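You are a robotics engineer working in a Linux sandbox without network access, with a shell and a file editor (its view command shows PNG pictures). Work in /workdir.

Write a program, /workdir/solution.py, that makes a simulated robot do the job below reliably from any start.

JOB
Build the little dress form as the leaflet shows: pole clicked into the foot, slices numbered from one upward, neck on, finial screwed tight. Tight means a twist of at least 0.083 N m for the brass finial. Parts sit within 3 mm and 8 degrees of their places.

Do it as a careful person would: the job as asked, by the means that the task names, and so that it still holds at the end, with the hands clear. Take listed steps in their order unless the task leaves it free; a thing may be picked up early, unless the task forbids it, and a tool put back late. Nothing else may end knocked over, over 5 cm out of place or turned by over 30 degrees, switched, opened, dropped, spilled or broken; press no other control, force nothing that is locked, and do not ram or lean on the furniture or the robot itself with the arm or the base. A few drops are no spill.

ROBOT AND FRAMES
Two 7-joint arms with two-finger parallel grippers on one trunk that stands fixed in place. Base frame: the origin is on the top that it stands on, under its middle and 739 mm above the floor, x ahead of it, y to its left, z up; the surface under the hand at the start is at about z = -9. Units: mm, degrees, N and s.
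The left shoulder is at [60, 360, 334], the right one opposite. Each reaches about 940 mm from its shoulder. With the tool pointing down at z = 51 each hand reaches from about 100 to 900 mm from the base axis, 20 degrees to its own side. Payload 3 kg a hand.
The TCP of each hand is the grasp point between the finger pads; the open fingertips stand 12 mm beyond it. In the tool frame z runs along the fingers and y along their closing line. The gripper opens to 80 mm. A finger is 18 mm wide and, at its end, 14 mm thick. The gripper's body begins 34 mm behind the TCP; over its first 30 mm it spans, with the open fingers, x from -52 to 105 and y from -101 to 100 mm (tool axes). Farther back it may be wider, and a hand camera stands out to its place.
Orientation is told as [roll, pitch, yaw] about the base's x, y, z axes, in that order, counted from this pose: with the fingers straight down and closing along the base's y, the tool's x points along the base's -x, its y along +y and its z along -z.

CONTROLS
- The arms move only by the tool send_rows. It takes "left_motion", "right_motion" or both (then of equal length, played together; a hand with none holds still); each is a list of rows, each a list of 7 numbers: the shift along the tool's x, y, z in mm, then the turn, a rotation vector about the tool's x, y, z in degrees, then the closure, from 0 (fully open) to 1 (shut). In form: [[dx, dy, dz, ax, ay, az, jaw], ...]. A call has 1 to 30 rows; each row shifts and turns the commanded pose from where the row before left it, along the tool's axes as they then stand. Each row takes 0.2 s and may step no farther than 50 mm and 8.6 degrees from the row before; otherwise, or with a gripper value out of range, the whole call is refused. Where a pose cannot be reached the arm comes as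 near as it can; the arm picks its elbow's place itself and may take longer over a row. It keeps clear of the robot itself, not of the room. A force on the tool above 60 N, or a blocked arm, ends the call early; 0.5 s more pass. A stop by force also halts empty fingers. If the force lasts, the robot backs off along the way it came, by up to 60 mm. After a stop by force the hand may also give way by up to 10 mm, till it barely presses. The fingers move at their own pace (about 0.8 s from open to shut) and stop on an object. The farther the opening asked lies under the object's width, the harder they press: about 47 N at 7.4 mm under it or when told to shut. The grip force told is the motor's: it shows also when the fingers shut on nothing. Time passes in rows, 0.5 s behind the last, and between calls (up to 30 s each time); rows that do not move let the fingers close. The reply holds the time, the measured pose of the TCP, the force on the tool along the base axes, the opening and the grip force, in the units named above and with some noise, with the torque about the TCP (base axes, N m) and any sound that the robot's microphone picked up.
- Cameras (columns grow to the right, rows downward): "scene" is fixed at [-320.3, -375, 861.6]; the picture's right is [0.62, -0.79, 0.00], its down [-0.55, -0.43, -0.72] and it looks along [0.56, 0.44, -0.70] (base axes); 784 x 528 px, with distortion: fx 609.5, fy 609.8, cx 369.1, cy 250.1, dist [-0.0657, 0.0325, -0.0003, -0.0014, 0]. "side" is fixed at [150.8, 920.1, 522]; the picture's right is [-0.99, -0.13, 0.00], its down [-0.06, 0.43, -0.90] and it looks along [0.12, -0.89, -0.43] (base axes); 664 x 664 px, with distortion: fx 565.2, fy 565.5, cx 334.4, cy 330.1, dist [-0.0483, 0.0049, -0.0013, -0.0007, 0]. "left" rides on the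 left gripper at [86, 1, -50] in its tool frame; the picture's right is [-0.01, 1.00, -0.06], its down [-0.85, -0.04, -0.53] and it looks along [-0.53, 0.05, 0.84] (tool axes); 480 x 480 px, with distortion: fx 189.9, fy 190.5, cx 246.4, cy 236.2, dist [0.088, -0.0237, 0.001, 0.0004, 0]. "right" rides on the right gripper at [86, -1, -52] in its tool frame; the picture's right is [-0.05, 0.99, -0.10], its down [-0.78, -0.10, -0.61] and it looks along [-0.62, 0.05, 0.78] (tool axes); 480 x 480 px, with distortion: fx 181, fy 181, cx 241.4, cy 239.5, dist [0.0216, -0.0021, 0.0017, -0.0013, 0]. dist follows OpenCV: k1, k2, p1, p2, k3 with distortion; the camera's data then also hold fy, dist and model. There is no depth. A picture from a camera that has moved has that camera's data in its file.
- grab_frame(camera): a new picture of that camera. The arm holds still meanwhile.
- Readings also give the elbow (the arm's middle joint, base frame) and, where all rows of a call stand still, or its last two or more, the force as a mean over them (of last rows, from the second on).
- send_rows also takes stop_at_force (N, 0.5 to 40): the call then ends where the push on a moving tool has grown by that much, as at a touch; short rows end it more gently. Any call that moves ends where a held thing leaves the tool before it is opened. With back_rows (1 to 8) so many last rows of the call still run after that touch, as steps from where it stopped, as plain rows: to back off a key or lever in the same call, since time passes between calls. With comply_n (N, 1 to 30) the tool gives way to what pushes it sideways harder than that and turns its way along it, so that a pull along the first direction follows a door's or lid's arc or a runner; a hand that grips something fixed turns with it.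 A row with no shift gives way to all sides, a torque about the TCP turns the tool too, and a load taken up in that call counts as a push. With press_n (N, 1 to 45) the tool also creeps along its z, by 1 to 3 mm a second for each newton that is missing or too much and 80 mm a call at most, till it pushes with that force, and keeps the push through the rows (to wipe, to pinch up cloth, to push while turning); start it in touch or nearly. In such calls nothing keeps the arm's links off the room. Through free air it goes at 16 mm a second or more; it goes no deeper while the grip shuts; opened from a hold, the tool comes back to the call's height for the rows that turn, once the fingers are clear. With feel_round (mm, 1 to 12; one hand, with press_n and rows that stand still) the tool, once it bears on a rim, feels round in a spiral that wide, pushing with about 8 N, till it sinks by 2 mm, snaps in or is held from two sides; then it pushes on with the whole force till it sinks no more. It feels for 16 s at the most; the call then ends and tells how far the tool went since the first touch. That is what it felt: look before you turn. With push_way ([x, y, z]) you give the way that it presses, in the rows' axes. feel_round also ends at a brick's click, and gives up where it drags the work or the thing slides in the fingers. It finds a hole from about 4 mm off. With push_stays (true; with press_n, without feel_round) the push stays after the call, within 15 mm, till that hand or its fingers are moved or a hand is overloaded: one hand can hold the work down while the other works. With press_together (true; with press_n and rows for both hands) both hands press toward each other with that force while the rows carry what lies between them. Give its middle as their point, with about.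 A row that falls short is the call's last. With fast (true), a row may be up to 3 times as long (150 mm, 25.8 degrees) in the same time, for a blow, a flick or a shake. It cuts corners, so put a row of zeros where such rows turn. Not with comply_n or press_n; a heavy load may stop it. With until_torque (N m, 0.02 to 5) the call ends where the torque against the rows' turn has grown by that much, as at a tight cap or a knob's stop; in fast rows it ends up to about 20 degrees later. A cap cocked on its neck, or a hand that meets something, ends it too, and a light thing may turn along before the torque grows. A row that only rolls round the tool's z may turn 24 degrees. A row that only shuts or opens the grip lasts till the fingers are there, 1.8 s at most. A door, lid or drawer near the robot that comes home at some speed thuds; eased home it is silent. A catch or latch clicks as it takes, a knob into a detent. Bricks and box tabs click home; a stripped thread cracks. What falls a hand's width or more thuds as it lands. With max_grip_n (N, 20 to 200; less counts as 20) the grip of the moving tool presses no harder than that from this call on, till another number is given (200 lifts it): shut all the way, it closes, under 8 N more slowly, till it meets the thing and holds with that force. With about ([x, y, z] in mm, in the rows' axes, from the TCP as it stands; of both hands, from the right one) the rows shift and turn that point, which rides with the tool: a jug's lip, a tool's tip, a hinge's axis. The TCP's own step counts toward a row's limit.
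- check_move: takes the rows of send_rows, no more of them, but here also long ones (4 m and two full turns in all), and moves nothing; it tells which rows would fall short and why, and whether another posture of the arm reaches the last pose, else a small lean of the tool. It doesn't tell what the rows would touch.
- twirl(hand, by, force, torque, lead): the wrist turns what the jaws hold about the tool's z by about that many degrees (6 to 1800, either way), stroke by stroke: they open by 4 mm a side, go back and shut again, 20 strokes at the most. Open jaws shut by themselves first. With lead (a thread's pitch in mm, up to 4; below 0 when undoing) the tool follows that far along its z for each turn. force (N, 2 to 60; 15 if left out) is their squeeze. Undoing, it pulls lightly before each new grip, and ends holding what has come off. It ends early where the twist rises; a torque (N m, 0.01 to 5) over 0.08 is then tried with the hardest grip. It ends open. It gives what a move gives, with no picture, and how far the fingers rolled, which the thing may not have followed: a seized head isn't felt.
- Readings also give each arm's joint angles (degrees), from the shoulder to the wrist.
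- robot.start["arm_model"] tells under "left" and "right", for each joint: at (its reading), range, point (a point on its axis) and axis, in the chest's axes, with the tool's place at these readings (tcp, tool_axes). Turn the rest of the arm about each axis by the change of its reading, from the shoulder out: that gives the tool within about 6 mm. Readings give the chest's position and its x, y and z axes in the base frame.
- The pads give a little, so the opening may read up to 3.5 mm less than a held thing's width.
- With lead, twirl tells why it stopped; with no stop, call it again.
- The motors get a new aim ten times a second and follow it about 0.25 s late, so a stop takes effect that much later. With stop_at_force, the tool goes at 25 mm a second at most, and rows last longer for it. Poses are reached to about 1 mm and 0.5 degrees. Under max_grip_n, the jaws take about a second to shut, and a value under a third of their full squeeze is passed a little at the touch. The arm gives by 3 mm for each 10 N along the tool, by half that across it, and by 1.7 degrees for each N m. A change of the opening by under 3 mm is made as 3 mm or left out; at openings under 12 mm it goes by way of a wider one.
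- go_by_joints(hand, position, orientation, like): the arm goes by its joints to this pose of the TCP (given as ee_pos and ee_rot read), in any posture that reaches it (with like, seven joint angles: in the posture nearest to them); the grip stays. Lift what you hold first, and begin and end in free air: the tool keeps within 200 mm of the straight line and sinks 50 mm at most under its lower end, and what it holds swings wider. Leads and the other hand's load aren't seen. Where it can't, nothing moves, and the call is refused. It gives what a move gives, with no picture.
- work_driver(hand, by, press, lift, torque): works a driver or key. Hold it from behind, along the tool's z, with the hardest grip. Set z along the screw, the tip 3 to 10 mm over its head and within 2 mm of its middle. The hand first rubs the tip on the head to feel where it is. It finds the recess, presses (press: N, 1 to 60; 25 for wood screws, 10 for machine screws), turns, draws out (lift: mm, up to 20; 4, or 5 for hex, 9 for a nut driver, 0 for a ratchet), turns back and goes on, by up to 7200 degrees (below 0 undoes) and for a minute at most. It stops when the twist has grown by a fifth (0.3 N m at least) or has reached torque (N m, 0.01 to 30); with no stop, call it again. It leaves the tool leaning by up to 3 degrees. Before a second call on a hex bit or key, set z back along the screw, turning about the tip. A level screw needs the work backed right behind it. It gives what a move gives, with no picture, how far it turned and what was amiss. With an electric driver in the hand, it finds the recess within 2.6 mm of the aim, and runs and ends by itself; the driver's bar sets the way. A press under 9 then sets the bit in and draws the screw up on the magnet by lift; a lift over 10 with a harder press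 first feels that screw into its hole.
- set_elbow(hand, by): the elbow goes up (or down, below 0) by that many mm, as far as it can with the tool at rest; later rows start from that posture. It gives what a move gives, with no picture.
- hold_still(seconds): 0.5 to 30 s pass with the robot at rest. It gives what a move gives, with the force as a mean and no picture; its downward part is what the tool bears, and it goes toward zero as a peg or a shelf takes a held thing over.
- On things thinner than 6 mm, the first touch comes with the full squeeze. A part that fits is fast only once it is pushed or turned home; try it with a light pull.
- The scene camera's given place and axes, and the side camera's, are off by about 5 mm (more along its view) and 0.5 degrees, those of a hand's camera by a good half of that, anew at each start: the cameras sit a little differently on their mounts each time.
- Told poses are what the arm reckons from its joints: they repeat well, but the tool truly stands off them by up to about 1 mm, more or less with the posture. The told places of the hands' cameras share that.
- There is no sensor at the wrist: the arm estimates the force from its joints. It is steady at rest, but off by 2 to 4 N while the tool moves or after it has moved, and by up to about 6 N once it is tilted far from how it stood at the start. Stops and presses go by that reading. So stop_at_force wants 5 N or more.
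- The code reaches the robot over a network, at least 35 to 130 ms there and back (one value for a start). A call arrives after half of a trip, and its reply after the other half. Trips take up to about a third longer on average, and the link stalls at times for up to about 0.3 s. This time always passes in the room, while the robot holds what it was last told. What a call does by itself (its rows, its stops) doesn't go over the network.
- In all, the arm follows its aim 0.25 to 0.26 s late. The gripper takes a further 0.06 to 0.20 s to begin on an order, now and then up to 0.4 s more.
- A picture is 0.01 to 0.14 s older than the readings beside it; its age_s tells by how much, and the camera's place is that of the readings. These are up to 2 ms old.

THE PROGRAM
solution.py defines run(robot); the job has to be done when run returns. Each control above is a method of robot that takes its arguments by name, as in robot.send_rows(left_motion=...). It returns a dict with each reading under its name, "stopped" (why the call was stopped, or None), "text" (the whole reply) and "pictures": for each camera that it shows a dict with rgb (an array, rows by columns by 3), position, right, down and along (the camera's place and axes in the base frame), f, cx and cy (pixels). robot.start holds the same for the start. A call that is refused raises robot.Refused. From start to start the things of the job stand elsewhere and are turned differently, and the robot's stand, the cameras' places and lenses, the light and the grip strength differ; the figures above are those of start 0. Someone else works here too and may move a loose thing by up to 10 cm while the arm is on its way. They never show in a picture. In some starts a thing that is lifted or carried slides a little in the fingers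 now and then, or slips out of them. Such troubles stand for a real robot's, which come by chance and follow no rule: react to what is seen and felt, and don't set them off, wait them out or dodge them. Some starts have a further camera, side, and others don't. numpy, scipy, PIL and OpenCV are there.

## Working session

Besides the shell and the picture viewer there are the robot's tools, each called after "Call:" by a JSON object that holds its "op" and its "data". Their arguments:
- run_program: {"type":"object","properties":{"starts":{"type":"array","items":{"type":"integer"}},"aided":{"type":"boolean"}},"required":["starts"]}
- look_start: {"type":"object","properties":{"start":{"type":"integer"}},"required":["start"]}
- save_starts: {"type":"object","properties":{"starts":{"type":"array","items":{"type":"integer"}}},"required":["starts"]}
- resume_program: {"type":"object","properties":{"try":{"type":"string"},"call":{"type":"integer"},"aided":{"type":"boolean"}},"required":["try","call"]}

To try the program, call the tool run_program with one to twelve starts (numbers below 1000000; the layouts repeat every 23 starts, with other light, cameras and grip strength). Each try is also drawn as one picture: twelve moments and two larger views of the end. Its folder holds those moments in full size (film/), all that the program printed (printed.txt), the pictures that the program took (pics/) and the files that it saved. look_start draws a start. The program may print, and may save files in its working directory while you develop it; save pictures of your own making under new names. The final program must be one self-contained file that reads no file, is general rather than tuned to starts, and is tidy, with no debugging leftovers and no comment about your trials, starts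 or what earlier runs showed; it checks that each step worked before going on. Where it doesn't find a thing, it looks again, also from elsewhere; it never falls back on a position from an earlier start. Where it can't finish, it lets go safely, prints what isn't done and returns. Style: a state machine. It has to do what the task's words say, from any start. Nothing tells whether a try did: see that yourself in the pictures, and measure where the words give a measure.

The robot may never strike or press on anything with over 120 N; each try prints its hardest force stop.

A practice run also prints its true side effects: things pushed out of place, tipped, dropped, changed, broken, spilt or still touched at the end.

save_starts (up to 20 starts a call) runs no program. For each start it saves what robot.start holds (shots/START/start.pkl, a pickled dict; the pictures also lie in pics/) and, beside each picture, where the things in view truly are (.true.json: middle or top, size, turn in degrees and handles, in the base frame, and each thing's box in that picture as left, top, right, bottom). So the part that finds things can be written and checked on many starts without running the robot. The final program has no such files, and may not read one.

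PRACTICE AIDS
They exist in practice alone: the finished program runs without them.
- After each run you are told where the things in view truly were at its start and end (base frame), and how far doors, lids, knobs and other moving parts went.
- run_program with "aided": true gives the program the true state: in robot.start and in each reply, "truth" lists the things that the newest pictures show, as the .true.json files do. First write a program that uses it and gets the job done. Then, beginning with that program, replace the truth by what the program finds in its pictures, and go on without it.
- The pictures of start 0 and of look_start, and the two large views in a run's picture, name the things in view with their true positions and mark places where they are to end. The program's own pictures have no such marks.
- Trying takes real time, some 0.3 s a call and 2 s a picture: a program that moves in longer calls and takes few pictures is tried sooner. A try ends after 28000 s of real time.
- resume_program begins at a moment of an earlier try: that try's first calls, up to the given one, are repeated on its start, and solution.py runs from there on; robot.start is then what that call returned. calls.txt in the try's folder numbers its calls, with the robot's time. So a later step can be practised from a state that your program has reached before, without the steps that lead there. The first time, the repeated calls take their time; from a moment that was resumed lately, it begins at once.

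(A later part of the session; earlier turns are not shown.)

```bash
cd /workdir && cat src/60_job.py
```

```text
# ---------------------------------------------------------------- the job

class State(Enum):
    SURVEY = auto()    # look the bench over and find everything on it
    FETCH = auto()     # take up the next part
    SET_DOWN = auto()  # lay it on a free spot, so that it can be taken better
    LINE_UP = auto()   # bring it over the form
    LOWER = auto()     # put it into the foot, over the pole or onto the stud
    REGRIP = auto()    # take a new hold of the pole or the finial where it stands on the form
    CLICK = auto()     # push the pole home
    SCREW = auto()     # run the finial down its thread by one stroke
    TIGHTEN = auto()   # twist it on, and feel whether it is tight
    INSPECT = auto()   # let go, and see that the part sits in its place
    RECOVER = auto()   # get the hand free after a step went wrong
    LEAVE = auto()     # let go and take the hands away
    DONE = auto()


FASTENING = {"pole": State.CLICK, "finial": State.SCREW}

# Slices that narrow upward by so many mm a side squeeze out of a hard grip on their sides, or even out of a light one.
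TAPERED, STEEP = 2.5, 6.0

# Where the left hand looks from, as position and roll, pitch and yaw; the right hand mirrors it.
OUTLOOKS = np.array([(400, 300, 250, 0, 0, 60), (340, 60, 240, 0, 20, 0), (380, 300, 240, 0, -20, -90),
                     (380, 40, 230, 0, 35, -90), (340, 140, 250, 0, 15, -180)], float)


class Builder:
    """The state machine. Each state's method does its step, checks it, and names the next state."""

    PATIENCE = 14  # setbacks with one part
    TIGHT = 0.083  # N m
    DOUBT, CROSSTALK = 0.03, 0.06  # how far a feel of the twist may be off, in N m and in N m for each N of sideways push

    def __init__(self, robot):
        self.link = Link(robot)
        self.arms = [Arm(side, self.link) for side in ("left", "right")]
        self.room = Room([arm.chain.shoulder for arm in self.arms])
        for arm, other in zip(self.arms, self.arms[::-1]):
            arm.room, arm.other = self.room, other
        self.count = self.surveys = 0
        self.setbacks = self.slips = 0  # with the present part
        self.twists = []       # the least twist that the finial can have had, stroke by stroke
        self.tried = []        # the grips used on the present part
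        self.fastened = set()  # the parts that were felt to be fast
        self.way = None        # the tool's poses from over the form down onto it
        self.axis = DOWN       # the finial's pose in the tool's frame while it is turned

    @property
    def part(self):
        return ORDER[self.count]

    @property
    def form(self):
        return self.room.things["form"]

    @property
    def slippery(self):
        """Whether the present part, lying face up, is best taken by its bottom edge."""
        return taper(self.part) > (TAPERED if self.slips else STEEP)

    def run(self, state=State.SURVEY):
        while state is not State.DONE:
            try:
                if self.setbacks > self.PATIENCE and state is not State.RECOVER:
                    state = State.LEAVE
                state = getattr(self, state.name.lower())()
            except (Trouble, self.link.robot.Refused, ArithmeticError, LookupError, ValueError, cv2.error) as trouble:
                print(f"{state.name}: {trouble}")
                self.setbacks += 1
                state = {State.LEAVE: State.DONE, State.RECOVER: State.LEAVE}.get(state, State.RECOVER)
        left = ORDER[self.count:]
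        print("Not done: " + ", ".join(map(title, left)) if left else "The dress form is built.")

    def next_part(self):
        self.count, self.tried = self.count + 1, []
        self.setbacks = self.slips = 0
        self.form.shape = form_shape(self.count)
        return State.FETCH if self.count < len(ORDER) else State.LEAVE

    def tour(self):
        """Pictures of the bench from both hands, from somewhat other places each time."""
        chance, views = np.random.default_rng(self.surveys), []
        for arm in (self.arm, self.arm.other):
            arm.other.stow()
            if not arm.held:
                arm.set_jaws(80)
            for outlook in OUTLOOKS + bool(self.surveys) * chance.uniform(-1, 1, OUTLOOKS.shape) * [50, 50, 10, 0, 5, 20]:
                outlook = outlook * [1, arm.outward, 1, 1, 1, arm.outward]
                T = tool_pose(outlook[:3] + 30 * UP * bool(self.count), outlook[3:])
                q, gaps, _ = arm.postures([[T]])
                if gaps[0] > 10:
                    arm.travel(T, q[0, 0])
                    views.append(arm.look(arm.held))
        self.surveys += 1
        return views

    def survey(self):
        if not self.surveys:
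            for arm in self.arms:
                arm.rise(max(0, 380 - arm.aim[2, 3]))
        views = self.tour()
        take_stock(views, self.room, self.count)
        if self.arm.held:
            self.room.things.pop(self.part, None)
            return State.LINE_UP
        if self.part in self.room.things:
            return State.FETCH
        height = find_mounted(self.part, best_views(views, self.form.world(SEATS[self.part] * UP), 5), self.form)
        if height < 12 and self.part in FASTENING.keys() - self.fastened:
            return State.REGRIP
        if height < 3:
            return self.next_part()
        perched = None if self.part in FASTENING else find_perched(self.part, views, self.room)
        if perched is None:
            raise Trouble(f"{title(self.part)} is neither in its place nor to be seen elsewhere")
        self.room.things[self.part] = perched
        return State.FETCH

    def holds(self, body):
        """The kinds of hold for a part, the surest first. One that has just been used twice in vain comes last."""
        holds = [Hold.SIDES, Hold.SNUG] + [Hold.WALL] * (body.name in SLICES)
        if self.slippery and body.upright:
            holds = [Hold.LOW, Hold.WALL, *holds[:2]] if taper(body.name) > STEEP else [Hold.LOW, *holds]
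        return sorted(holds, key=lambda hold: [grip.hold for grip in self.tried[-2:]] == [hold] * 2)

    def fetch(self):
        body = self.room.things.get(self.part)
        if body is None:
            return State.SURVEY
        grip = next(filter(None, (choose_grip(self.arms, self.room, body, hold, self.tried) for hold in self.holds(body))), None)
        if grip is None:
            raise Trouble(f"no hand can get at {title(body.name)}")
        self.arm = arm = grip.arm
        arm.other.stow()
        arm.set_jaws(grip.opening)
        arm.travel(way_down(grip.tool(body))[0], grip.q)
        if not recognise(body, arm.look(), self.room.others(body.name), spread(2, 0.3, 0.5, 3)):
            raise Trouble(f"{title(body.name)} is not where it was")
        free, lifted, down = way_down(grip.tool(body))
        self.tried.append(grip)
        if arm.clearance(arm.chain.follow([arm.q], [down])[0], grip.opening, [body.name])[0] < -3:
            raise Trouble(f"the {arm.side} arm has no room to come down to {title(body.name)}")
        arm.slide(lifted)
        touch = 4.5 * (grip.hold is Hold.WALL)  # a fingertip goes on till it bears in the hole
        if arm.slide(moved(down, -touch * UP), 5, stop_at_force=7) and arm.T[2, 3] > down[2, 3] + 2.5:
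            raise Trouble(f"the fingers met something on the way to {title(body.name)}")
        gentle = taper(body.name) * body.T[2, 2] > TAPERED and grip.hold in (Hold.SIDES, Hold.SNUG)
        if not arm.clasp(min(body.breadth, grip.opening - 4) - 11, arm.LIGHT if gentle else arm.HARD):
            raise Trouble(f"the fingers missed {title(body.name)}")
        arm.held = body.at(inv(arm.T) @ body.T)
        if arm.slide(lifted, 10) or arm.slide(free) or not arm.gripping:
            self.slips += 1
            raise Trouble(f"{title(body.name)} did not come up")
        del self.room.things[body.name]
        self.check_load()
        return State.LINE_UP

    def check_load(self):
        """Sees how the part lies in the fingers, and gives the view."""
        view = self.arm.look()
        held = study_load(self.arm.held, view) if self.arm.gripping else None
        if held is None:
            raise Trouble(f"{title(self.part)} is not in the fingers as it should be")
        self.arm.held = held
        return view

    def line_up(self):
        arm = self.arm
        arm.other.stow()
        ways = mount_ways(arm, self.form, arm.held)
        q, gaps, costs = arm.postures(ways, opening=arm.release)
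        costs = strain(gaps, costs) + np.abs(q[:, 0] - arm.q).max(1) / 100
        if np.isinf(costs.min()) or not can_mount(arm.held):
            return State.SET_DOWN
        k = costs.argmin()
        arm.travel(ways[k][0], q[k, 0])
        view = self.check_load()
        if not study_form(self.form, self.count, view, [arm.held.at(view.tool @ arm.held.T), *self.room.others("form")]):
            self.setbacks += 1
            return State.SURVEY
        self.way = mount_ways(arm, self.form, arm.held)[k]
        if turn_between(ways[k][1], self.way[1]) > 12:
            self.setbacks += 1
            return State.LINE_UP
        if arm.slide(moved(self.way[1], 12 * UP)):
            raise Trouble(f"{title(self.part)} did not get over the form")
        return State.LOWER

    def lower(self):
        """Where the part comes down on a rim, it is lifted a little and tried at spots round about."""
        arm, (_, entry, deep), depth = self.arm, self.way, -1
        rim, inside, beyond = {"pole": (0, 14, 3), "finial": (0, 1, 3)}.get(self.part, (TIP - SHOULDER, 20, 0))
        self.link.sounds = ""
        ring = apply(pose(angles=(0, 0, 30 * self.setbacks)), disc(0.8 + 0.6 * (self.setbacks % 2), 0, 5))
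        for shift in np.vstack([np.zeros((2, 3)), ring]):
            arm.slide_exactly(moved(entry, shift + (3 - depth) * UP))
            arm.slide(moved(deep, shift - beyond * UP), 3, stop_at_force=7)
            depth = entry[2, 3] - arm.T[2, 3]
            if DEBUG: print("   lowered %.1f" % depth, shift[:2], "off", (arm.T @ arm.held.T - entry @ arm.held.T)[:2, 3])
            if not arm.gripping or depth < rim - 4:
                break
            if depth > inside:
                self.axis = arm.held.T
                awry = self.part == "pole" and (tilt_of(arm.T) > 12 or not 135 < arm.held.T[2, 3] / arm.held.scale < 150)
                return State.REGRIP if awry else FASTENING.get(self.part, State.INSPECT)
            arm.rise(3)
        raise Trouble(f"{title(self.part)} did not go onto the form")

    def regrip(self):
        arm, name = self.arm, self.part
        point = self.form.world((SHOULDER + (14.5 if name == "finial" else -15)) * UP)
        if arm.held:
            arm.let_go()
            arm.slide(arm.aim @ pose(-30 * UP))
        if norm(arm.T[:3, 3] - point) < 20 and tilt_of(arm.T) < 6:
            arm.roll(-arm.roll_room(-1), 20)
        else:
            ways = [[tool_pose(point + rise * UP, (0, 0, yaw)) for rise in (50, 0)] for yaw in range(0, 360, 30)]
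            arm.other.stow()
            _, k, q = cheapest(arm, ways, np.zeros(len(ways)), 44)
            if k is None:
                self.arm = arm.other
                raise Trouble(f"no room for the {arm.side} hand over the form")
            arm.set_jaws(44)
            arm.travel(ways[k][0], q)
        tool = tool_pose(point, (0, 0, yaw_of(arm.aim @ DOWN)))
        if arm.slide(tool, 5, stop_at_force=7):
            raise Trouble(f"the fingers met something on the way to {title(name)}")
        if not arm.clasp(0, 30 if name == "finial" and len(self.twists) < 20 else arm.HARD):
            raise Trouble(f"the fingers missed {title(name)}")
        self.axis = DOWN
        return FASTENING[name]

    def click(self):
        arm, rest = self.arm, self.arm.aim
        arm.held = None
        while "snap" not in self.link.sounds and arm.aim[2, 3] > rest[2, 3] - 35:
            missing = 54 - arm.reading("wrist_force")[2]
            if missing < 3 or arm.rise(-min(6, missing / 4), 2):
                break
        pushed = arm.reading("wrist_force")[2]
        arm.slide(moved(rest, (arm.T[2, 3] - rest[2, 3]) * UP), 5)
        if "snap" not in self.link.sounds and pushed < 48:
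            raise Trouble("the pole did not click")
        self.fastened.add("pole")
        return State.INSPECT

    def screw(self):
        arm = self.arm
        arm.held = None
        arm.rise(-2)
        arm.roll(arm.roll_room(1) - 10, 8, self.axis, until_torque=0.2)
        return State.TIGHTEN

    def tighten(self):
        """The twist on the finial is the torque that goes when the fingers open. It has to be felt twice."""
        arm = self.arm
        arm.rise(arm.T[2, 3] - arm.aim[2, 3])
        arm.roll(8, 2, self.axis)
        force, torque = arm.reading("wrist_force"), arm.reading("wrist_torque")
        arm.set_jaws(arm.width + 12)
        doubt = self.DOUBT + self.CROSSTALK * norm((force - arm.reading("wrist_force"))[:2])
        self.twists.append((torque - arm.reading("wrist_torque"))[2] - doubt)
        if DEBUG: print("   twist %.2f/%.2f" % (self.twists[-1] + doubt, doubt), arm.reading("wrist_force"), arm.T[:3, 3], arm.q[6])
        if sum(twist > self.TIGHT for twist in self.twists[-4:]) > 1:
            print(f"The finial has taken a twist of at least {sorted(self.twists[-4:])[-2]:.2f} N m.")
            self.fastened.add("finial")
            return State.INSPECT
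        if not len(self.twists) % 25:
            self.setbacks += 3
            raise Trouble("the finial does not get tight")
        arm.rise(6)
        return State.REGRIP

    def inspect(self):
        arm, form = self.arm, self.form
        arm.let_go()
        arm.rise(form.world((TIP + (50 if self.part == "finial" else 34)) * UP)[2] - arm.aim[2, 3])
        if find_mounted(self.part, [arm.look()], form) > 3:
            raise Trouble(f"{title(self.part)} is not to be seen in its place")
        return self.next_part()

    def set_down(self):
        arm = self.arm
        tool, q = choose_rest(arm, self.room, self.slippery and arm.held.T[2, 2] < 0)
        free, lifted, down = way_down(tool)
        arm.travel(free, q)
        arm.slide(lifted, 5, stop_at_force=7) or arm.slide(down, 5, stop_at_force=7)
        body = arm.held.at(down @ arm.held.T)
        arm.let_go()
        arm.slide(moved(lifted, max(0, arm.T[2, 3] - down[2, 3]) * UP))
        arm.slide(free)
        self.setbacks += 1
        return self.refind(body.at(pose([*body.T[:2, 3], self.room.board[2, 3]], (0, 0, yaw_of(body.T)))))

    def refind(self, body):
        """Looks whether a part lies about where the hand left it."""
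        view = self.arm.look()
        if body.name in SLICES:
            body.T = read_marks(view, [body.name], body.T, body.scale, 30, span(60, 5))[body.name][1]
            settle(body, [view], self.room)
        if not recognise(body, view, self.room.others(body.name), spread(3, 0.3, 0.5, 5)):
            return State.SURVEY
        self.room.things[body.name] = body
        return State.FETCH

    def recover(self):
        arm = self.arm
        self.link.call("hold_still", seconds=1)
        if arm.held and arm.gripping:
            self.room.things.pop(self.part, None)
            arm.withdraw(45)
            return State.LINE_UP if self.setbacks % 3 else State.SET_DOWN
        arm.let_go()
        arm.withdraw(40)
        arm.set_jaws(70)
        body = self.room.things.get(self.part)
        return self.refind(body.at(body.T)) if body else State.SURVEY

    def leave(self):
        arm = self.arm
        if arm.held and arm.gripping:
            try:
                self.set_down()
            except Trouble:
                arm.rise(self.room.board[2, 3] - arm.held.at(arm.T @ arm.held.T).outline[:, 2].min(), 5, stop_at_force=6)
        arm.let_go()
        arm.withdraw(40)
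        arm.stow()
        arm.other.stow()
        return State.DONE


def run(robot):
    Builder(robot).run()
```

```bash
cd /workdir && sed -n 1,175p src/35_finding.py
```

```text
# ---------------------------------------------------------------- finding the things

@cache
def pattern(name):
    """The look of the marks on a shape's top, at one pixel to the millimetre."""
    fine, (a, b) = 8, (25, 12) if name in SLICES else (12, 9)
    marks = SHAPES[name].marks
    canvas = np.zeros(((2 * b + 1) * fine, (2 * a + 1) * fine), np.float32)
    for group, level in ((marks[:1], marks[0][1] or -0.15), (marks[1:], marks[-1][1] * 0.9)):
        cv2.fillPoly(canvas, [((loop[:, :2] + [a + 0.5, b + 0.5]) * fine).astype(np.int32) for loop, _ in group], level)
    return cv2.GaussianBlur(cv2.resize(canvas, (2 * a + 1, 2 * b + 1), interpolation=cv2.INTER_AREA), (0, 0), 0.9)


def read_marks(view, names, T, scale, reach, turns):
    """For each name, how like its marks the picture is around the pose T, and the pose where it is most so."""
    b, a = np.array(pattern(names[0]).shape) // 2 + reach
    x, y = np.meshgrid(np.arange(-a, a + 1.0), np.arange(-b, b + 1.0))
    top = np.stack([x, y, np.full(x.shape, SHAPES[names[0]].height)], -1) * scale
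    best = dict.fromkeys(names, (0.0, T))
    for turn in turns:
        turned = T @ pose(angles=(0, 0, turn))
        points = apply(turned, top)
        patch, shown = sample(view.light, view.project(points)[0]), view.shows(points)
        covered = cv2.matchTemplate(shown.astype(np.float32), np.ones_like(pattern(names[0])), cv2.TM_CCORR)
        for name in names:
            likeness = cv2.matchTemplate(patch, pattern(name), cv2.TM_CCOEFF_NORMED)
            _, score, _, spot = cv2.minMaxLoc(likeness * (covered > 0.9 * pattern(name).size))
            if score > best[name][0]:
                best[name] = score, turned @ pose([*(np.array(spot) - reach) * scale, 0])
    return best


def turn_to_marks(body, views, reach):
    """Turns a round body so that its hole lies as the views show it, and tells how like a hole that is."""
    turns = span(87, 6)
    scores = [np.mean([read_marks(view, [body.name], body.T, body.scale, reach, [turn])[body.name][0] for view in views] or 0)
              for turn in turns]
    body.T = body.T @ pose(angles=(0, 0, turns[np.argmax(scores)]))
    return max(scores)


def best_views(views, point, count):
    """The views that show a point in most detail."""
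    around = point + disc(22, 0, 6)
    return sorted([view for view in views if view.shows(around).all()], key=lambda view: -view.detail(point))[:count]


class Map:
    """What views agree on, as seen from above at one height."""

    STEP = 2.5

    def __init__(self, views, height):
        x, y = np.meshgrid(np.arange(30, 660, self.STEP), np.arange(-680, 760, self.STEP))
        self.points = np.stack([x, y, np.full(x.shape, height)], -1)
        self.warm, self.blue, self.dark, total = np.zeros((4, *x.shape))
        for view in views:
            weight = view.detail(self.points) * view.shows(self.points)
            pixels = view.project(self.points)[0]
            tint = sample(view.tint, pixels) - view.eye.cast
            self.warm += weight * (tint > 0.17)
            self.blue += weight * (tint < -0.17)
            self.dark += weight * (np.abs(tint) < 0.25) * (sample(view.light, pixels) < 0.8 * np.median(view.light))
            total += weight
        for layer in (self.warm, self.blue, self.dark):
            layer /= np.maximum(total, 0.15)

    def brush(self, radius):
        return cv2.getStructuringElement(cv2.MORPH_ELLIPSE, (2 * int(radius / self.STEP) + 1,) * 2)

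    def bulk(self, layer, radius):
        """Where a layer has room for a disc of that radius."""
        return cv2.morphologyEx((layer > 0.5).astype(np.uint8), cv2.MORPH_OPEN, self.brush(radius))

    def patches(self, mask):
        """The points of each connected patch of a mask, the largest first."""
        count, labels = cv2.connectedComponents(mask)
        return sorted((self.points[labels == k] for k in range(1, count)), key=len, reverse=True)

    def small_fry(self, layer):
        """A layer without the patches that are far larger than any part."""
        labels = cv2.connectedComponents(self.bulk(layer, 5))[1]
        return layer * ((labels == 0) | (np.bincount(labels.ravel())[labels] * self.STEP ** 2 < 22000))

    def peaks(self, layer, inner, outer, least):
        """The middles of the patches that fill a disc of the inner radius and end before the outer one."""
        away = norm(np.stack(np.meshgrid(*[span(outer + 10, self.STEP)] * 2)), axis=0)
        core, ring = away < inner, (away > outer) & (away < outer + 10)
        score = cv2.filter2D(layer, -1, core / core.sum() - ring / ring.sum())
        score = cv2.GaussianBlur(score, (0, 0), inner / self.STEP / 3)
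        tops = (score > least) & (score == cv2.dilate(score, self.brush(1.5 * inner)))
        return self.points[tops][np.argsort(-score[tops])]

    def without(self, layer, bodies, rim):
        """A layer with the ground that bodies stand on left out."""
        keep = np.ones(layer.shape, np.uint8)
        for body in bodies:
            cells = (body.world(body.shape.points)[:, :2] - self.points[0, 0, :2]) / self.STEP
            cv2.fillConvexPoly(keep, cv2.convexHull(cells.round().astype(np.int32)), 0)
        return layer * cv2.erode(keep, self.brush(rim))


LEVEL = spread(3, 3, 0.05, 4)
LOOSE = spread(3, 4, 10, 5)
WIDE = (8, 6, 5, 4, 4, 3, 2.5, 2, 1.5)


def board_guesses(views, room):
    """The work board where it was last seen, and where the largest blue patch is."""
    if room.board is not None:
        yield Body("board", SHAPES["board"], room.board, room.scale)
    layout = Map(views, 0.0)
    for patch in layout.patches(layout.bulk(layout.without(layout.blue, room.stand, 10), 14))[:1]:
        middle, sides, turn = cv2.minAreaRect(patch[:, :2].astype(np.float32))
        yield Body("board", SHAPES["board"], pose([*middle, -2], (0, 0, wrap(turn + 90 * (sides[0] > sides[1]), 180))),
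                   max(sides) / 2 / BOARD[1])


def find_board(views, room):
    """The work board, with the cameras set right by its edges."""
    for eye in {view.eye for view in views}:
        eye.cast = np.median(np.concatenate([view.tint[view.clear > 0] for view in views if view.eye is eye]))
    for board in board_guesses(views, room):
        sweep(board, views, [], span(16, 4), span(16, 4), span(8, 4), [0], [0], span(2, 0.7))
        share = fit([board], views, [spread(5, 5, 0.05, 2)], reaches=WIDE, calibrate=True)[0]
        if share > 0.5 and 0.85 < board.scale < 1.2:
            return board
        for view in views:
            view.eye.error[:] = view.error[:] = 0
            view.update()
    return None


def shown(shape, body, views):
    """What share of the edges of a shape, which is a detail of a body, the views show."""
    return fit([Body("detail", shape, body.T, body.scale)], views, [spread(0.5, 0.5, 0.05, 0.05)], reaches=(2, 1.5))[0]


def settle(body, views, room):
    """Fits a part that may lie askew, lays it flat if it all but is, and tells how well it fits."""
    others = room.others(body.name)
    share = fit([body], views, [LOOSE], others)[0]
    floor = room.floor(body.T[None, :3, 3], rim=0)[0]
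    if tilt_of(body.T) * body.shape.outline[:, 0].max() < 120 and abs(body.T[2, 3] - floor) < 2.5:
        body.T = pose([*body.T[:2, 3], floor], (0, 0, yaw_of(body.T)))
        share = fit([body], views, [spread(2, 0.5, 0.05, 3)], others, reaches=(3, 2, 1.5))[0]
    return share


def find_form(views, room, count):
    """The foot, with so many parts on it."""
    layout = Map(views, room.board[2, 3] + 12)
    spots = room.near_board(layout.peaks(layout.dark + layout.warm * (count > 1), 42, 58, 0.2), 60)[:3 + count // 2]
    found = []
    for spot in [body.T[:3, 3] for body in room.things.values() if body.name == "form"] + list(spots):
        form = Body("form", form_shape(count), pose([*spot[:2], room.board[2, 3]]), room.scale)
        seen = best_views(views, spot, 6)
        foot = Body("foot", SHAPES["foot"], form.T, room.scale)
        sweep(foot, seen, [], span(24, 2), span(24, 2), [0], [0], [0], [0])
        fit([foot], seen, [spread(3, 0.5, 0.05, 0.01)], reaches=(4, 4))
        if count:
            turned = [form.at(foot.T @ pose(angles=(0, 0, turn))) for turn in range(0, 180, 10)]
            form = max(turned, key=lambda body: sweep(body, seen[:4], [], *[[0]] * 6))
        else:
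            turn_to_marks(foot, best_views(views, foot.world(SOCKET * UP), 4), 3)
            form.T = foot.T
        found.append((fit([form], seen, [spread(2, 0.5, 0.05, 4)], reaches=(3, 2, 1.5))[0], form))
        if found[-1][0] > 0.6:
            break
    return likeliest(found, 0.35)


def find_leaflet(views, room):
    """The leaflet stands beyond the board. Other edges run like its foot, so it has to fit well all round."""
    found = []
```

```bash
cd /workdir && sed -n 243,455p src/35_finding.py; cat dev/vt.py; cat py
```

```text
    for upright in (True, False):
        for body in [body for body in guesses if body.upright == upright][:4]:
            found.append((fit([body], seen, [LOOSE], others, (4, 3, 3, 2, 2, 1.5))[0], body.at(body.T)))
            turn = min(5, 300 / body.height)
            sweep(body, seen[:4], others, span(2, 2), span(2, 2), span(6, 3), span(2 * turn, turn), span(2 * turn, turn),
                  span(turn, turn), frame=pose(body.middle))
            found.append((fit([body], seen, [LOOSE], others, (3, 3, 2, 2, 1.5))[0], body))
    share, body = max(found, key=lambda pair: pair[0])
    if DEBUG: print("   guess", body.name, body.middle, [round(max([float(s) for s, b in found if b.upright == u] or [0]), 2) for u in (1, 0)])
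    if body.upright:
        settle(body, seen, room)
    return share, body


def find_tumbled(views, room, names, spots):
    """Those of the named parts that lie at these spots, any way up."""
    shares, found = dict.fromkeys(names, 0), {}
    for spot in spots:
        tried = [best_guess(tumbled(name, spot, room), views, room) for name in names if shares[name] < 0.75]
        for share, body in sorted(tried, key=lambda pair: pair[0] + 0.13 * pair[1].upright)[-1:]:
            if share > max(shares[body.name], 0.55 if body.upright else 0.68):
                shares[body.name], found[body.name] = share, body
    return found


def bars(views, room):
    """The spots and headings at which two long edges run side by side, as far apart as the pole is wide."""
    layout = Map([], room.board[2, 3] + 9)
    grain, total = np.zeros(layout.points.shape[:2], complex), 0.15
    for view in views:
        weight = view.detail(layout.points) * view.shows(layout.points)
        top = sample(view.smooth, view.project(layout.points)[0])
        slopes = (cv2.Sobel(top, -1, 1, 0) + 1j * cv2.Sobel(top, -1, 0, 1)) ** 2
        grain += weight * slopes.sum(-1) / (np.abs(slopes).sum(-1) + 1500)
        total += weight
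    grain = layout.without(grain / total, [*room.things.values(), *room.stand], 3)
    headings, scores = np.arange(0, 180, 3), []
    x, y = np.meshgrid(*[span(80, layout.STEP)] * 2)
    for way in np.exp(-1j * np.radians(headings)):
        along = (x + 1j * y) * way
        lines = [np.exp(-(along.imag - side * room.scale) ** 2 / 4) * (np.abs(along.real) < 76) for side in (8.4, -8.4)]
        scores.append(np.minimum(*[cv2.filter2D(-(grain * way ** 2).real, -1, line / line.sum()) for line in lines]))
    best = np.max(scores, 0) * room.over_board(layout.points, 190)
    tops = np.argwhere((best > 0.15) & (best == cv2.dilate(best, layout.brush(25))))
    return [(layout.points[j, k], headings[np.argmax([score[j, k] for score in scores])])
            for j, k in sorted(tops, key=lambda top: -best[tuple(top)])]


def pole_guesses(views, room):
    """The pole upright or leaning in its holder, standing free, and fallen over, each with how well it fits."""
    home, others = Body("pole", SHAPES["pole"], moved(room.things["holder"].T, 4 * UP), room.scale), room.others("pole")
    pole = home.at(home.T)
    yield fit([pole], views, [spread(2, 1, 1, 4)], others)[0], pole
    pole = home.at(home.T)
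    sweep(pole, views, others, [0], [0], range(0, 20, 4), span(12, 0.8), span(12, 0.8), [0])
    yield fit([pole], views, [LOOSE], others, (3, 3, 2, 2, 1.5))[0], pole
    tiles = home.world(np.array(sorted(corners(span(200, 50), span(200, 50), [0]), key=norm)))
    for spot, yaw in product(room.near_board(tiles, 25), (0, 60, 120)):
        pole = resting("pole", spot, room, (0, 0, yaw))
        seen = best_views(views, pole.middle, 5)
        sweep(pole, seen, [], span(27, 3), span(27, 3), *[[0]] * 4, frame=home.T)
        if fit([pole], seen, [spread(3, 1, 0.3, 30)], reaches=(4, 3, 2, 1.5))[0] > 0.42:
            yield best_guess([resting("pole", pole.middle, room, (0, 0, turn)) for turn in range(0, 180, 15)], views, room)
    for spot, heading in bars(views, room)[:5]:
        lying = [resting("pole", spot, room, (90 + lean, 0, heading + 90)) for lean in span(12, 3)]
        yield best_guess([body.at(body.T @ pose(shift * UP)) for body in lying for shift in span(48, 24)], views, room)


def find_pole(views, room):
    """The pole, wherever it is. Many edges on the bench look somewhat like a lying one, so that has to fit better."""
    found = []
    for share, pole in pole_guesses(views, room):
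        found.append((share - 0.1 * (not pole.upright), pole))
        if found[-1][0] > 0.62:
            break
    if DEBUG: print("   pole", [round(float(share), 2) for share, _ in found])
    pole = likeliest(found, 0.48)
    return pole and stud_end(pole, views)


def stud_end(pole, views):
    """The pole as it is or end for end, whichever puts its stud where the views show one."""
    ends = [pole] + [pole.at(pole.T @ pose(157.7 * UP, (180, 0, 0)))] * (not pole.upright)
    if DEBUG: print("   studs", np.array([shown(SHAPES["stud"], body, views) for body in ends]))
    return max(ends, key=lambda body: shown(SHAPES["stud"], body, views))


def take_stock(views, room, count):
    """Fills the room with what the views show, so many parts being on the form."""
    board = find_board(views, room)
    if board is None:
        raise Trouble("the work board is not in sight")
    room.furnish(board.T, board.scale)
    holder = Body("holder", SHAPES["holder"], board.T @ pose(HOLDER_ON_BOARD * board.scale, (0, 0, 90)), board.scale)
    fixed = {"holder": holder, "leaflet": find_leaflet(views, room), "form": find_form(views, room, count)}
    for name, body in fixed.items():
        if body is None:
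            raise Trouble(f"the {name} is not in sight")
    room.things = fixed | find_clutter(views, room)
    layout = Map(views, room.board[2, 3] + 10)
    warm = layout.without(layout.warm, fixed.values(), 4)
    slices = find_slices(views, room, room.near_board(layout.peaks(warm, 22, 45, 0.45), 190)[:16])
    room.things |= {name: slices[name] for name in ORDER[count:] if name in slices}
    calibrate(views, room, board)
    for group, size in ((SLICES, (22, 45, 0.45)), (("neck", "finial"), (11, 20, 0.3))):
        spots = layout.peaks(layout.without(layout.small_fry(warm), room.things.values(), 5), *size)
        missing = [name for name in ORDER[count:] if name in group and name not in room.things]
        room.things |= find_tumbled(views, room, missing, room.near_board(spots, 190)[:6])
    if not count and (pole := find_pole(views, room)):
        room.things["pole"] = pole
    calibrate(views, room, board)


def calibrate(views, room, board):
    """Fits the board, the things on it and the cameras to one another."""
    bodies = [board] + [body for body in room.things.values() if body.name not in ("leaflet", "clutter")]
    fit(bodies, views, [LOOSE if tilt_of(body.T) > 0.5 else LEVEL for body in bodies], reaches=(3, 3, 2, 2, 1.5), calibrate=True)
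    room.furnish(board.T, board.scale)


def recognise(body, view, others, slack):
    """Fits a part to one close view, and tells whether it is there and is the part that it was taken for."""
    share = fit([body], [view], [slack], others, (6, 5, 4, 3, 2, 2, 1.5))[0]
    if DEBUG: print("   recognise", body.name, round(share, 2))
    if body.name == "pole":
        return share > 0.4 and stud_end(body, [view]) is body
    if body.name not in SLICES or not body.upright:
        return share > 0.4
    reads = {number: read[0] for number, read in read_marks(view, SLICES, body.T, body.scale, 2, [0]).items()}
    if DEBUG: print("   reads", np.round(list(reads.values()), 2), round(shown(INK[body.name], body, [view]), 2))
    return min(share, shown(INK[body.name], body, [view])) > 0.4 and reads[body.name] > max(reads.values()) - 0.02


def find_mounted(name, views, form):
    """How far over its place on the form the views show a part; infinite if it is not there."""
    seat = form.T @ pose(SEATS[name] * form.scale * UP)
    body, under = Body(name, SHAPES[name], seat, form.scale), [form.at(moved(form.T, -UP))]
    sweep(body, views, under, [0], [0], range(0, 9, 2), [0], [0], span(3, 3))
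    share = fit([body], views, [spread(0.6, 3, 1, 3)], under, (3.4, 3, 2, 2, 1.5))[0]
    if DEBUG: print("   mounted", name, round(share, 2), between(seat, body.T)[:3])
    return body.T[2, 3] - seat[2, 3] if share > 0.5 else np.inf


def find_perched(name, views, room):
    """A slice or the neck that has stayed on the pole's shoulder; None if it is not there."""
    form = room.things["form"]
    guesses = [Body(name, SHAPES[name], form.T @ pose(SHOULDER * form.scale * UP, (0, 0, yaw)), form.scale)
               for yaw in range(0, 180, 15)]
    return likeliest([best_guess(guesses, views, room)], 0.55)


def study_form(form, count, view, others):
    """Fits the form, with so many parts on it, to a close view, and tells whether it is there. The pole's top counts most."""
    if not count:
        foot = Body("foot", SHAPES["foot"], form.T, form.scale)
        if turn_to_marks(foot, [view], 3) > 0.7 and turn_between(form.T, foot.T) > 15:
            form.T = foot.T
            sweep(form, [view], others, span(1.5, 0.5), span(1.5, 0.5), [0], [0], [0], span(8, 1))
    share = fit([form], [view], [spread(2, 0.1, 0.05, 3)], others)[0]
    if count:
        tip = Body("tip", SHAPES["tip"], form.T, form.scale)
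        top = [Body(name, SHAPES[name], form.T @ pose((SEATS[name] * form.scale - 1) * UP), form.scale)
               for name in ORDER[1:count][-1:]]
        tip_share = fit([tip], [view], [spread(1.5, 0.3, 0.02, 3)], top + others, (4, 3, 2, 2, 1.5))[0]
        if DEBUG: print("   form %.2f tip %.2f" % (share, tip_share), between(form.T, tip.T)[:3])
        if tip_share > 0.45:
            form.T = tip.T
    return share > 0.35


def load_guesses(body, view):
    """Where a part in the fingers may be: as it was, or slid and swung by a little or by more. The neck may have rolled."""
    guess = body.at(body.T)
    if body.name == "neck":
        sweep(guess, [view], [], span(3, 1), span(2, 1), [0], [0], [0], span(39, 3))
    yield guess
    pads, swing = view.tool @ inv(PAD), min(4, 100 / body.height)
    if body.name == "pole":
        for slides in ([0], np.arange(-36, 9, 1.5)):
            yield max((body.at(body.T @ pose(slide * UP)) for slide in slides),
                      key=lambda guess: sweep(guess, [view], [], span(1, 1), [0], [0], [0], span(8, swing), [0], frame=pads))
    else:
        for far in (1, 3):
            guess = body.at(body.T)
            sweep(guess, [view], [], span(4 * far, far), span(2, 1), span(4 * far, far), span(swing, swing),
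                  span(2 * swing * far, swing * far), span(3 * far, 3 * far))
            yield guess
    swung = [body.at(pads @ pose(angles=(0, turn, 0)) @ inv(pads) @ body.T) for turn in span(84, 12)]
    yield from sorted(swung, key=lambda guess: -sweep(guess, [view], [], span(6, 2), [0], span(6, 2), [0], span(6, swing), [0],
                                                      frame=pads))[:3]
    for drop, pitch in product((0, -5), (0, 15, -15, 35, -35)) if body.name in SLICES else ():
        T = body.T @ pose(drop * UP, (0, pitch, 0))
        yield body.at(read_marks(view, [body.name], T, body.scale, 30, span(48, 4))[body.name][1])


def study_load(held, view):
    """The part in the fingers where a view shows it, with its pose in the tool's frame; None if it is not there."""
    found = []
    turn = 0.05 if held.name == "pole" else 1  # the pole lies flat on the pads
    for body in load_guesses(held.at(view.tool @ held.T), view):
        fit([body], [view], [spread(2, 2, 3, 3 * turn)], reaches=(3.4,) * 4 if len(found) < 3 else (8, 6, 5, 3.4, 3.4))
        share = fit([body], [view], [spread(1, 1, 1, 2 * turn)], reaches=(3, 2, 2, 1.5, 1.5))[0]
        found.append((share - 0.02 * min(len(found), 2), body))
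        if DEBUG: print("   load", len(found), round(found[-1][0], 2), between(DOWN, inv(view.tool) @ body.T)[:3])
        if max(share for share, _ in found) > 0.8 - 0.04 * min(len(found), 3):
            break
    body = likeliest(found, 0.4)
    return body and body.at(inv(view.tool) @ body.T)


DEBUG = False


import sys; sys.path.insert(0,'/workdir/dev')
from sol import *
import sol, pickle, time
from data import load, key, surveys
def eyes_of(st): return {s:Eye(st['pictures'][s],tool_pose(st[s+'_ee_pos'],st[s+'_ee_rot'])) for s in ('left','right')}
def views_of(d,eyes=None):
    eyes=eyes or eyes_of(d['start'])
    return [View(p,eyes[s],v.get('opening',80)) for v in d['views'] for s,p in v['pictures'].items()]
def true_bodies(T):
    sc=T['board']['size'][0]/656 if 'board' in T else T['pole']['size'][2]/167.2
    B={}
    for k,t in T.items():
        if k not in SHAPES or k in ('board','leaflet'): continue
        z=t['foot_top_z'][0] if t['tilt']<1 else t['centre'][2]-SHAPES[k].height*sc/2
        B[k]=Body(k,SHAPES[k],pose([*t['centre'][:2],z],(0,0,t['yaw'])),sc)
    B['holder']=Body('holder',SHAPES['holder'],moved(B['pole'].T,(0,0,-4)),sc)
    return B
def draw(view,bodies,centre=None,half=60,size=300,others=(),dots=True):
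    c=view.project(np.array(centre,float))[0] if centre is not None else np.array([240,240.])
    k=size/(2*half); M=np.array([[k,0,size/2-k*c[0]],[0,k,size/2-k*c[1]]])
    im=cv2.warpAffine(view.image.astype('u1'),M,(size,size),flags=cv2.INTER_CUBIC)
    for b in bodies if dots else []:
        e=Edges(view,b,[*bodies,*others])
        if not len(e): continue
        pts,px,n,_=e.geometry(view,b); off,tr=e.match(view,px,n,2)
        for p,o,t in zip(px@M[:,:2].T+M[:,2],off,tr):
            cv2.circle(im,tuple((p*8).astype(int)),6,(0,255,0) if abs(o)<.8 and t>.3 else (255,0,0),-1,cv2.LINE_AA,3)
    return im
def near(view,b,size=300,**kw):
    c=b.world(np.array([0,0,b.shape.height/2])); r=norm(b.shape.points-[0,0,b.shape.height/2],axis=1).max()
    half=1.25*r*view.focal[0]/max(30,(c-view.place)@view.T[:3,2])
    return draw(view,[b],c,half,size,**kw)
def save(ims,cols,name='a'):
    ims=list(ims)+[ims[0]*0]*(-len(ims)%cols)
    cv2.imwrite(f'/workdir/pics/{name}.png',np.vstack([np.hstack(ims[i:i+cols]) for i in range(0,len(ims),cols)])[...,::-1])
def label(im,t):
    cv2.putText(im,str(t),(3,14),0,.45,(255,255,0),1,cv2.LINE_AA); return im
def close(run='014_start35'):
    d=pickle.load(open(f'/workdir/runs/{run}/close.pkl','rb')); V=views_of(d); B=true_bodies(d['T'])
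    return d,V,B
def near_views(V,b,n=3):
    c=b.world(np.array([[0,0,b.shape.height*(.9 if b.name=='pole' else .5)]]))
    return sorted([v for v in V if v.shows(c)[0] and np.abs(v.project(c)[0]-240).max()<190],key=lambda v:norm(v.place-c))[:n]
def stock(V,verbose=False):
    room=Room([np.array([60,360,334.]),np.array([60,-360,334.])])
    board=find_board(V); room.furnish(board.T,board.scale)
    foot=room.things['foot']=find_foot(V,room)
    T=board.T@pose(HOLDER_ON_BOARD*board.scale,(0,0,90))
    room.things['holder']=Body('holder',SHAPES['holder'],T,board.scale)
    room.things['pole']=Body('pole',SHAPES['pole'],moved(T,(0,0,4)),board.scale)
    room.things['leaflet']=find_leaflet(V,room)
    room.things.update(find_parts(V,room,[*SLICES,'neck','finial']))
    bs=[board]+[b for k,b in room.things.items() if k!='leaflet']
    q=fit(bs,V,[LOOSE if tilt_of(b.T)>.5 else LEVEL for b in bs],calibrate=True,reaches=(3,3,2,2,1.5))
    room.furnish(board.T,board.scale)
    return room,{b.name:x for b,x in zip(bs,q)}
def report(s,room,q,T):
    bad=[];E=[]
    for k in [*SLICES,'neck','finial','foot','pole','leaflet']:
        b=room.things.get(k); t=T[k]
        if b is None: bad.append(f'{k} MISSING'); continue
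        c=b.world(np.array([96.5,0,0] if k=='leaflet' else [0,0,b.shape.height/2])); e=c-t['centre']; dy=wrap(yaw_of(b.T)-t['yaw']-90*(k=='leaflet'),180)*(k!='finial')
        if k=='leaflet': e[2]=0
        E.append(e[2])
        if norm(e[:2])>(1.3 if k!='leaflet' else 5) or abs(e[2])>2.5 or abs(dy)>2.5 or abs(tilt_of(b.T)-t['tilt'])>2.5: bad.append(f"{k} {e.round(1)} yaw {dy:.1f} tilt {tilt_of(b.T):.0f}/{t['tilt']}")
    print(s,'dz %.1f'%np.median(E),'q',np.array([q.get(k,0) for k in [*SLICES,'neck','finial','foot','pole']]),bad)
exec(open('/workdir/dev/aid.py').read())
class Fake:
    def __init__(s,st): s.start=st
def layout_room(s):
    import json,glob
    st=pickle.load(open(f'/workdir/shots/{s}/start.pkl','rb')); T={}
    for f in glob.glob(f'/workdir/shots/{s}/pics/*.true.json'):
        for t in json.load(open(f))['things']: T[key_(t['name'])]=t
    for k in surveys():
        if k%23==s: d=load(k); T=d['T']; st=d['start']
    link,room,L,R=make_arms(Fake(st)); true_room(room,T)
    for a in (L,R): link.readings[a.side+'_joint angles']=a.park_q
    return link,room,L,R,T
def why(arm,q,opening):
    m,r,l=arm.chain.cover(q,arm.hand(opening)); mv=l>=2; out=[]
    for b in arm.room.stand+arm.room.around+list(arm.room.things.values()):
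        g=b.gap(m[:,mv],(r+8*(l<6))[mv]); i=np.unravel_index(g.argmin(),g.shape); out.append((round(g.min()),b.name,int(l[mv][i[1]]),m[:,mv][i].round().tolist()))
    th,sz,tl=arm.other.chain.cover(arm.other.park_q[None],HAND_ROUGH)
    ap=cdist(m.reshape(-1,3),th[0]).reshape(len(q),len(r),-1)-r[:,None]-sz; i=np.unravel_index(ap.argmin(),ap.shape); out.append((round(ap.min()-10),'other',int(l[i[1]]),int(tl[i[2]])))
    far,near=l>=5,l<=1; own=norm(m[:,far,None]-m[:,None,near],axis=-1)-r[far,None]-r[near]; out.append((round(own.min()-10),'own'))
    return sorted(out,key=lambda x:x[0])[:2]
def unpack(r):
    r=dict(r); r['pictures']={k:{**p,'rgb':cv2.imdecode(p['rgb'],1)} for k,p in r.get('pictures',{}).items()}
    return r
def read_log(run):
    """list of pictures: dict(state, part, view, snap (state at its start), after (next state's snap), truth, call)"""
    import glob
    f=open(glob.glob(f'/workdir/runs/{run}/log.pkl')[0],'rb'); out=[]; rd={}; n=0; pend=[]
    while True:
        try: name,kw,r=pickle.load(f)
        except Exception: break
        if name=='start': st=unpack(r); rd.update(r); continue
        if name=='state':
            for p in pend: p['after']=r
            pend=[]; state,snap=kw,r; continue
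        n+=1
        if isinstance(r,str): continue
        if name!='grab_frame': rd.update(r); continue
        side=kw['camera']; out.append(dict(state=state,part=ORDER[min(snap['count'],10)],snap=snap,after=snap,raw=r,side=side,width=rd[side+'_width'],call=n,start=st,k=len(pend),truth={key_(t['name']):t for t in r.get('truth',[])})); pend.append(out[-1])
    return out
def view_of(p,eye=None):
    if eye is None:
        eye=eyes_of(p['start'])[p['side']]; i=p['side']=='right'; eye.error=p['after']['eyes'][i].copy(); eye.cast=p['after']['casts'][i]
    return View(unpack(p['raw'])['pictures'][p['side']],eye,p['width'])
def thing_of(snap,k):
    T,sc=snap['things'][k]; return Body(k,form_shape(snap['count']) if k=='form' else SHAPES[k],T.copy(),sc)
def held_of(snap): return Body(snap['held'][0],SHAPES[snap['held'][0]],snap['held'][1].copy(),snap['scale'])
def hs(b):
    H=DOWN@b.T; return np.r_[H[:3,3],Rotation.from_matrix(H[:3,:3]).as_euler('xyz',degrees=True)].round(1)
exec(open('/workdir/dev/calls.py').read())
def tours(run):
    """list of surveys: list of picture records"""
    P=[p for p in read_log(run) if p['state']=='survey']; out=[]
    for p in P:
        if p['k']==0: out.append([])
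        out[-1].append(p)
    return out
def tour_views(S,after=False):
    eyes=eyes_of(S[0]['start']); sn=S[0]['after' if after else 'snap']
    for i,s in enumerate(('left','right')): eyes[s].error=sn['eyes'][i].copy(); eyes[s].cast=sn['casts'][i]
    T={}
    for p in S: T.update(p['truth'])
    return [view_of(p,eyes[p['side']]) for p in S],T
def new_room(): return Room([np.array([60,360,334.]),np.array([60,-360,334.])])
exec(open('/workdir/dev/state.py').read())
def clean_pics(run):
    import glob,json
    out=[]
    for f in sorted(glob.glob(f'/workdir/runs/{run}/pics/*.json')):
        p=json.load(open(f)); p['rgb']=cv2.imread(f[:-4]+'png')[...,::-1].copy(); n,s=f.split('/')[-1][:-5].split('_'); out.append((int(n),s,p))
    return [o for o in out if o[0]>0]
def clean_views(run,a=0,b=10,eyes=None):
    st=pickle.load(open(f"/workdir/shots/{run.split('start')[1]}/start.pkl",'rb')); eyes=eyes or eyes_of(st)
    return [View(p,eyes[s],80) for n,s,p in clean_pics(run)[a:b]]
#!/bin/sh
# dev helper: build, then run python code from stdin with the dev tools loaded
cd /workdir; rm -f pics/a.png; dev/build.sh
{ echo "import sys; sys.path.insert(0,'/workdir/dev')"; echo "from vt import *"; echo "np.set_printoptions(precision=2,suppress=True,linewidth=170)"; cat; } > /tmp/t_$$.py
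OMP_NUM_THREADS=1 OPENBLAS_NUM_THREADS=1 python3 /tmp/t_$$.py "$@"
```

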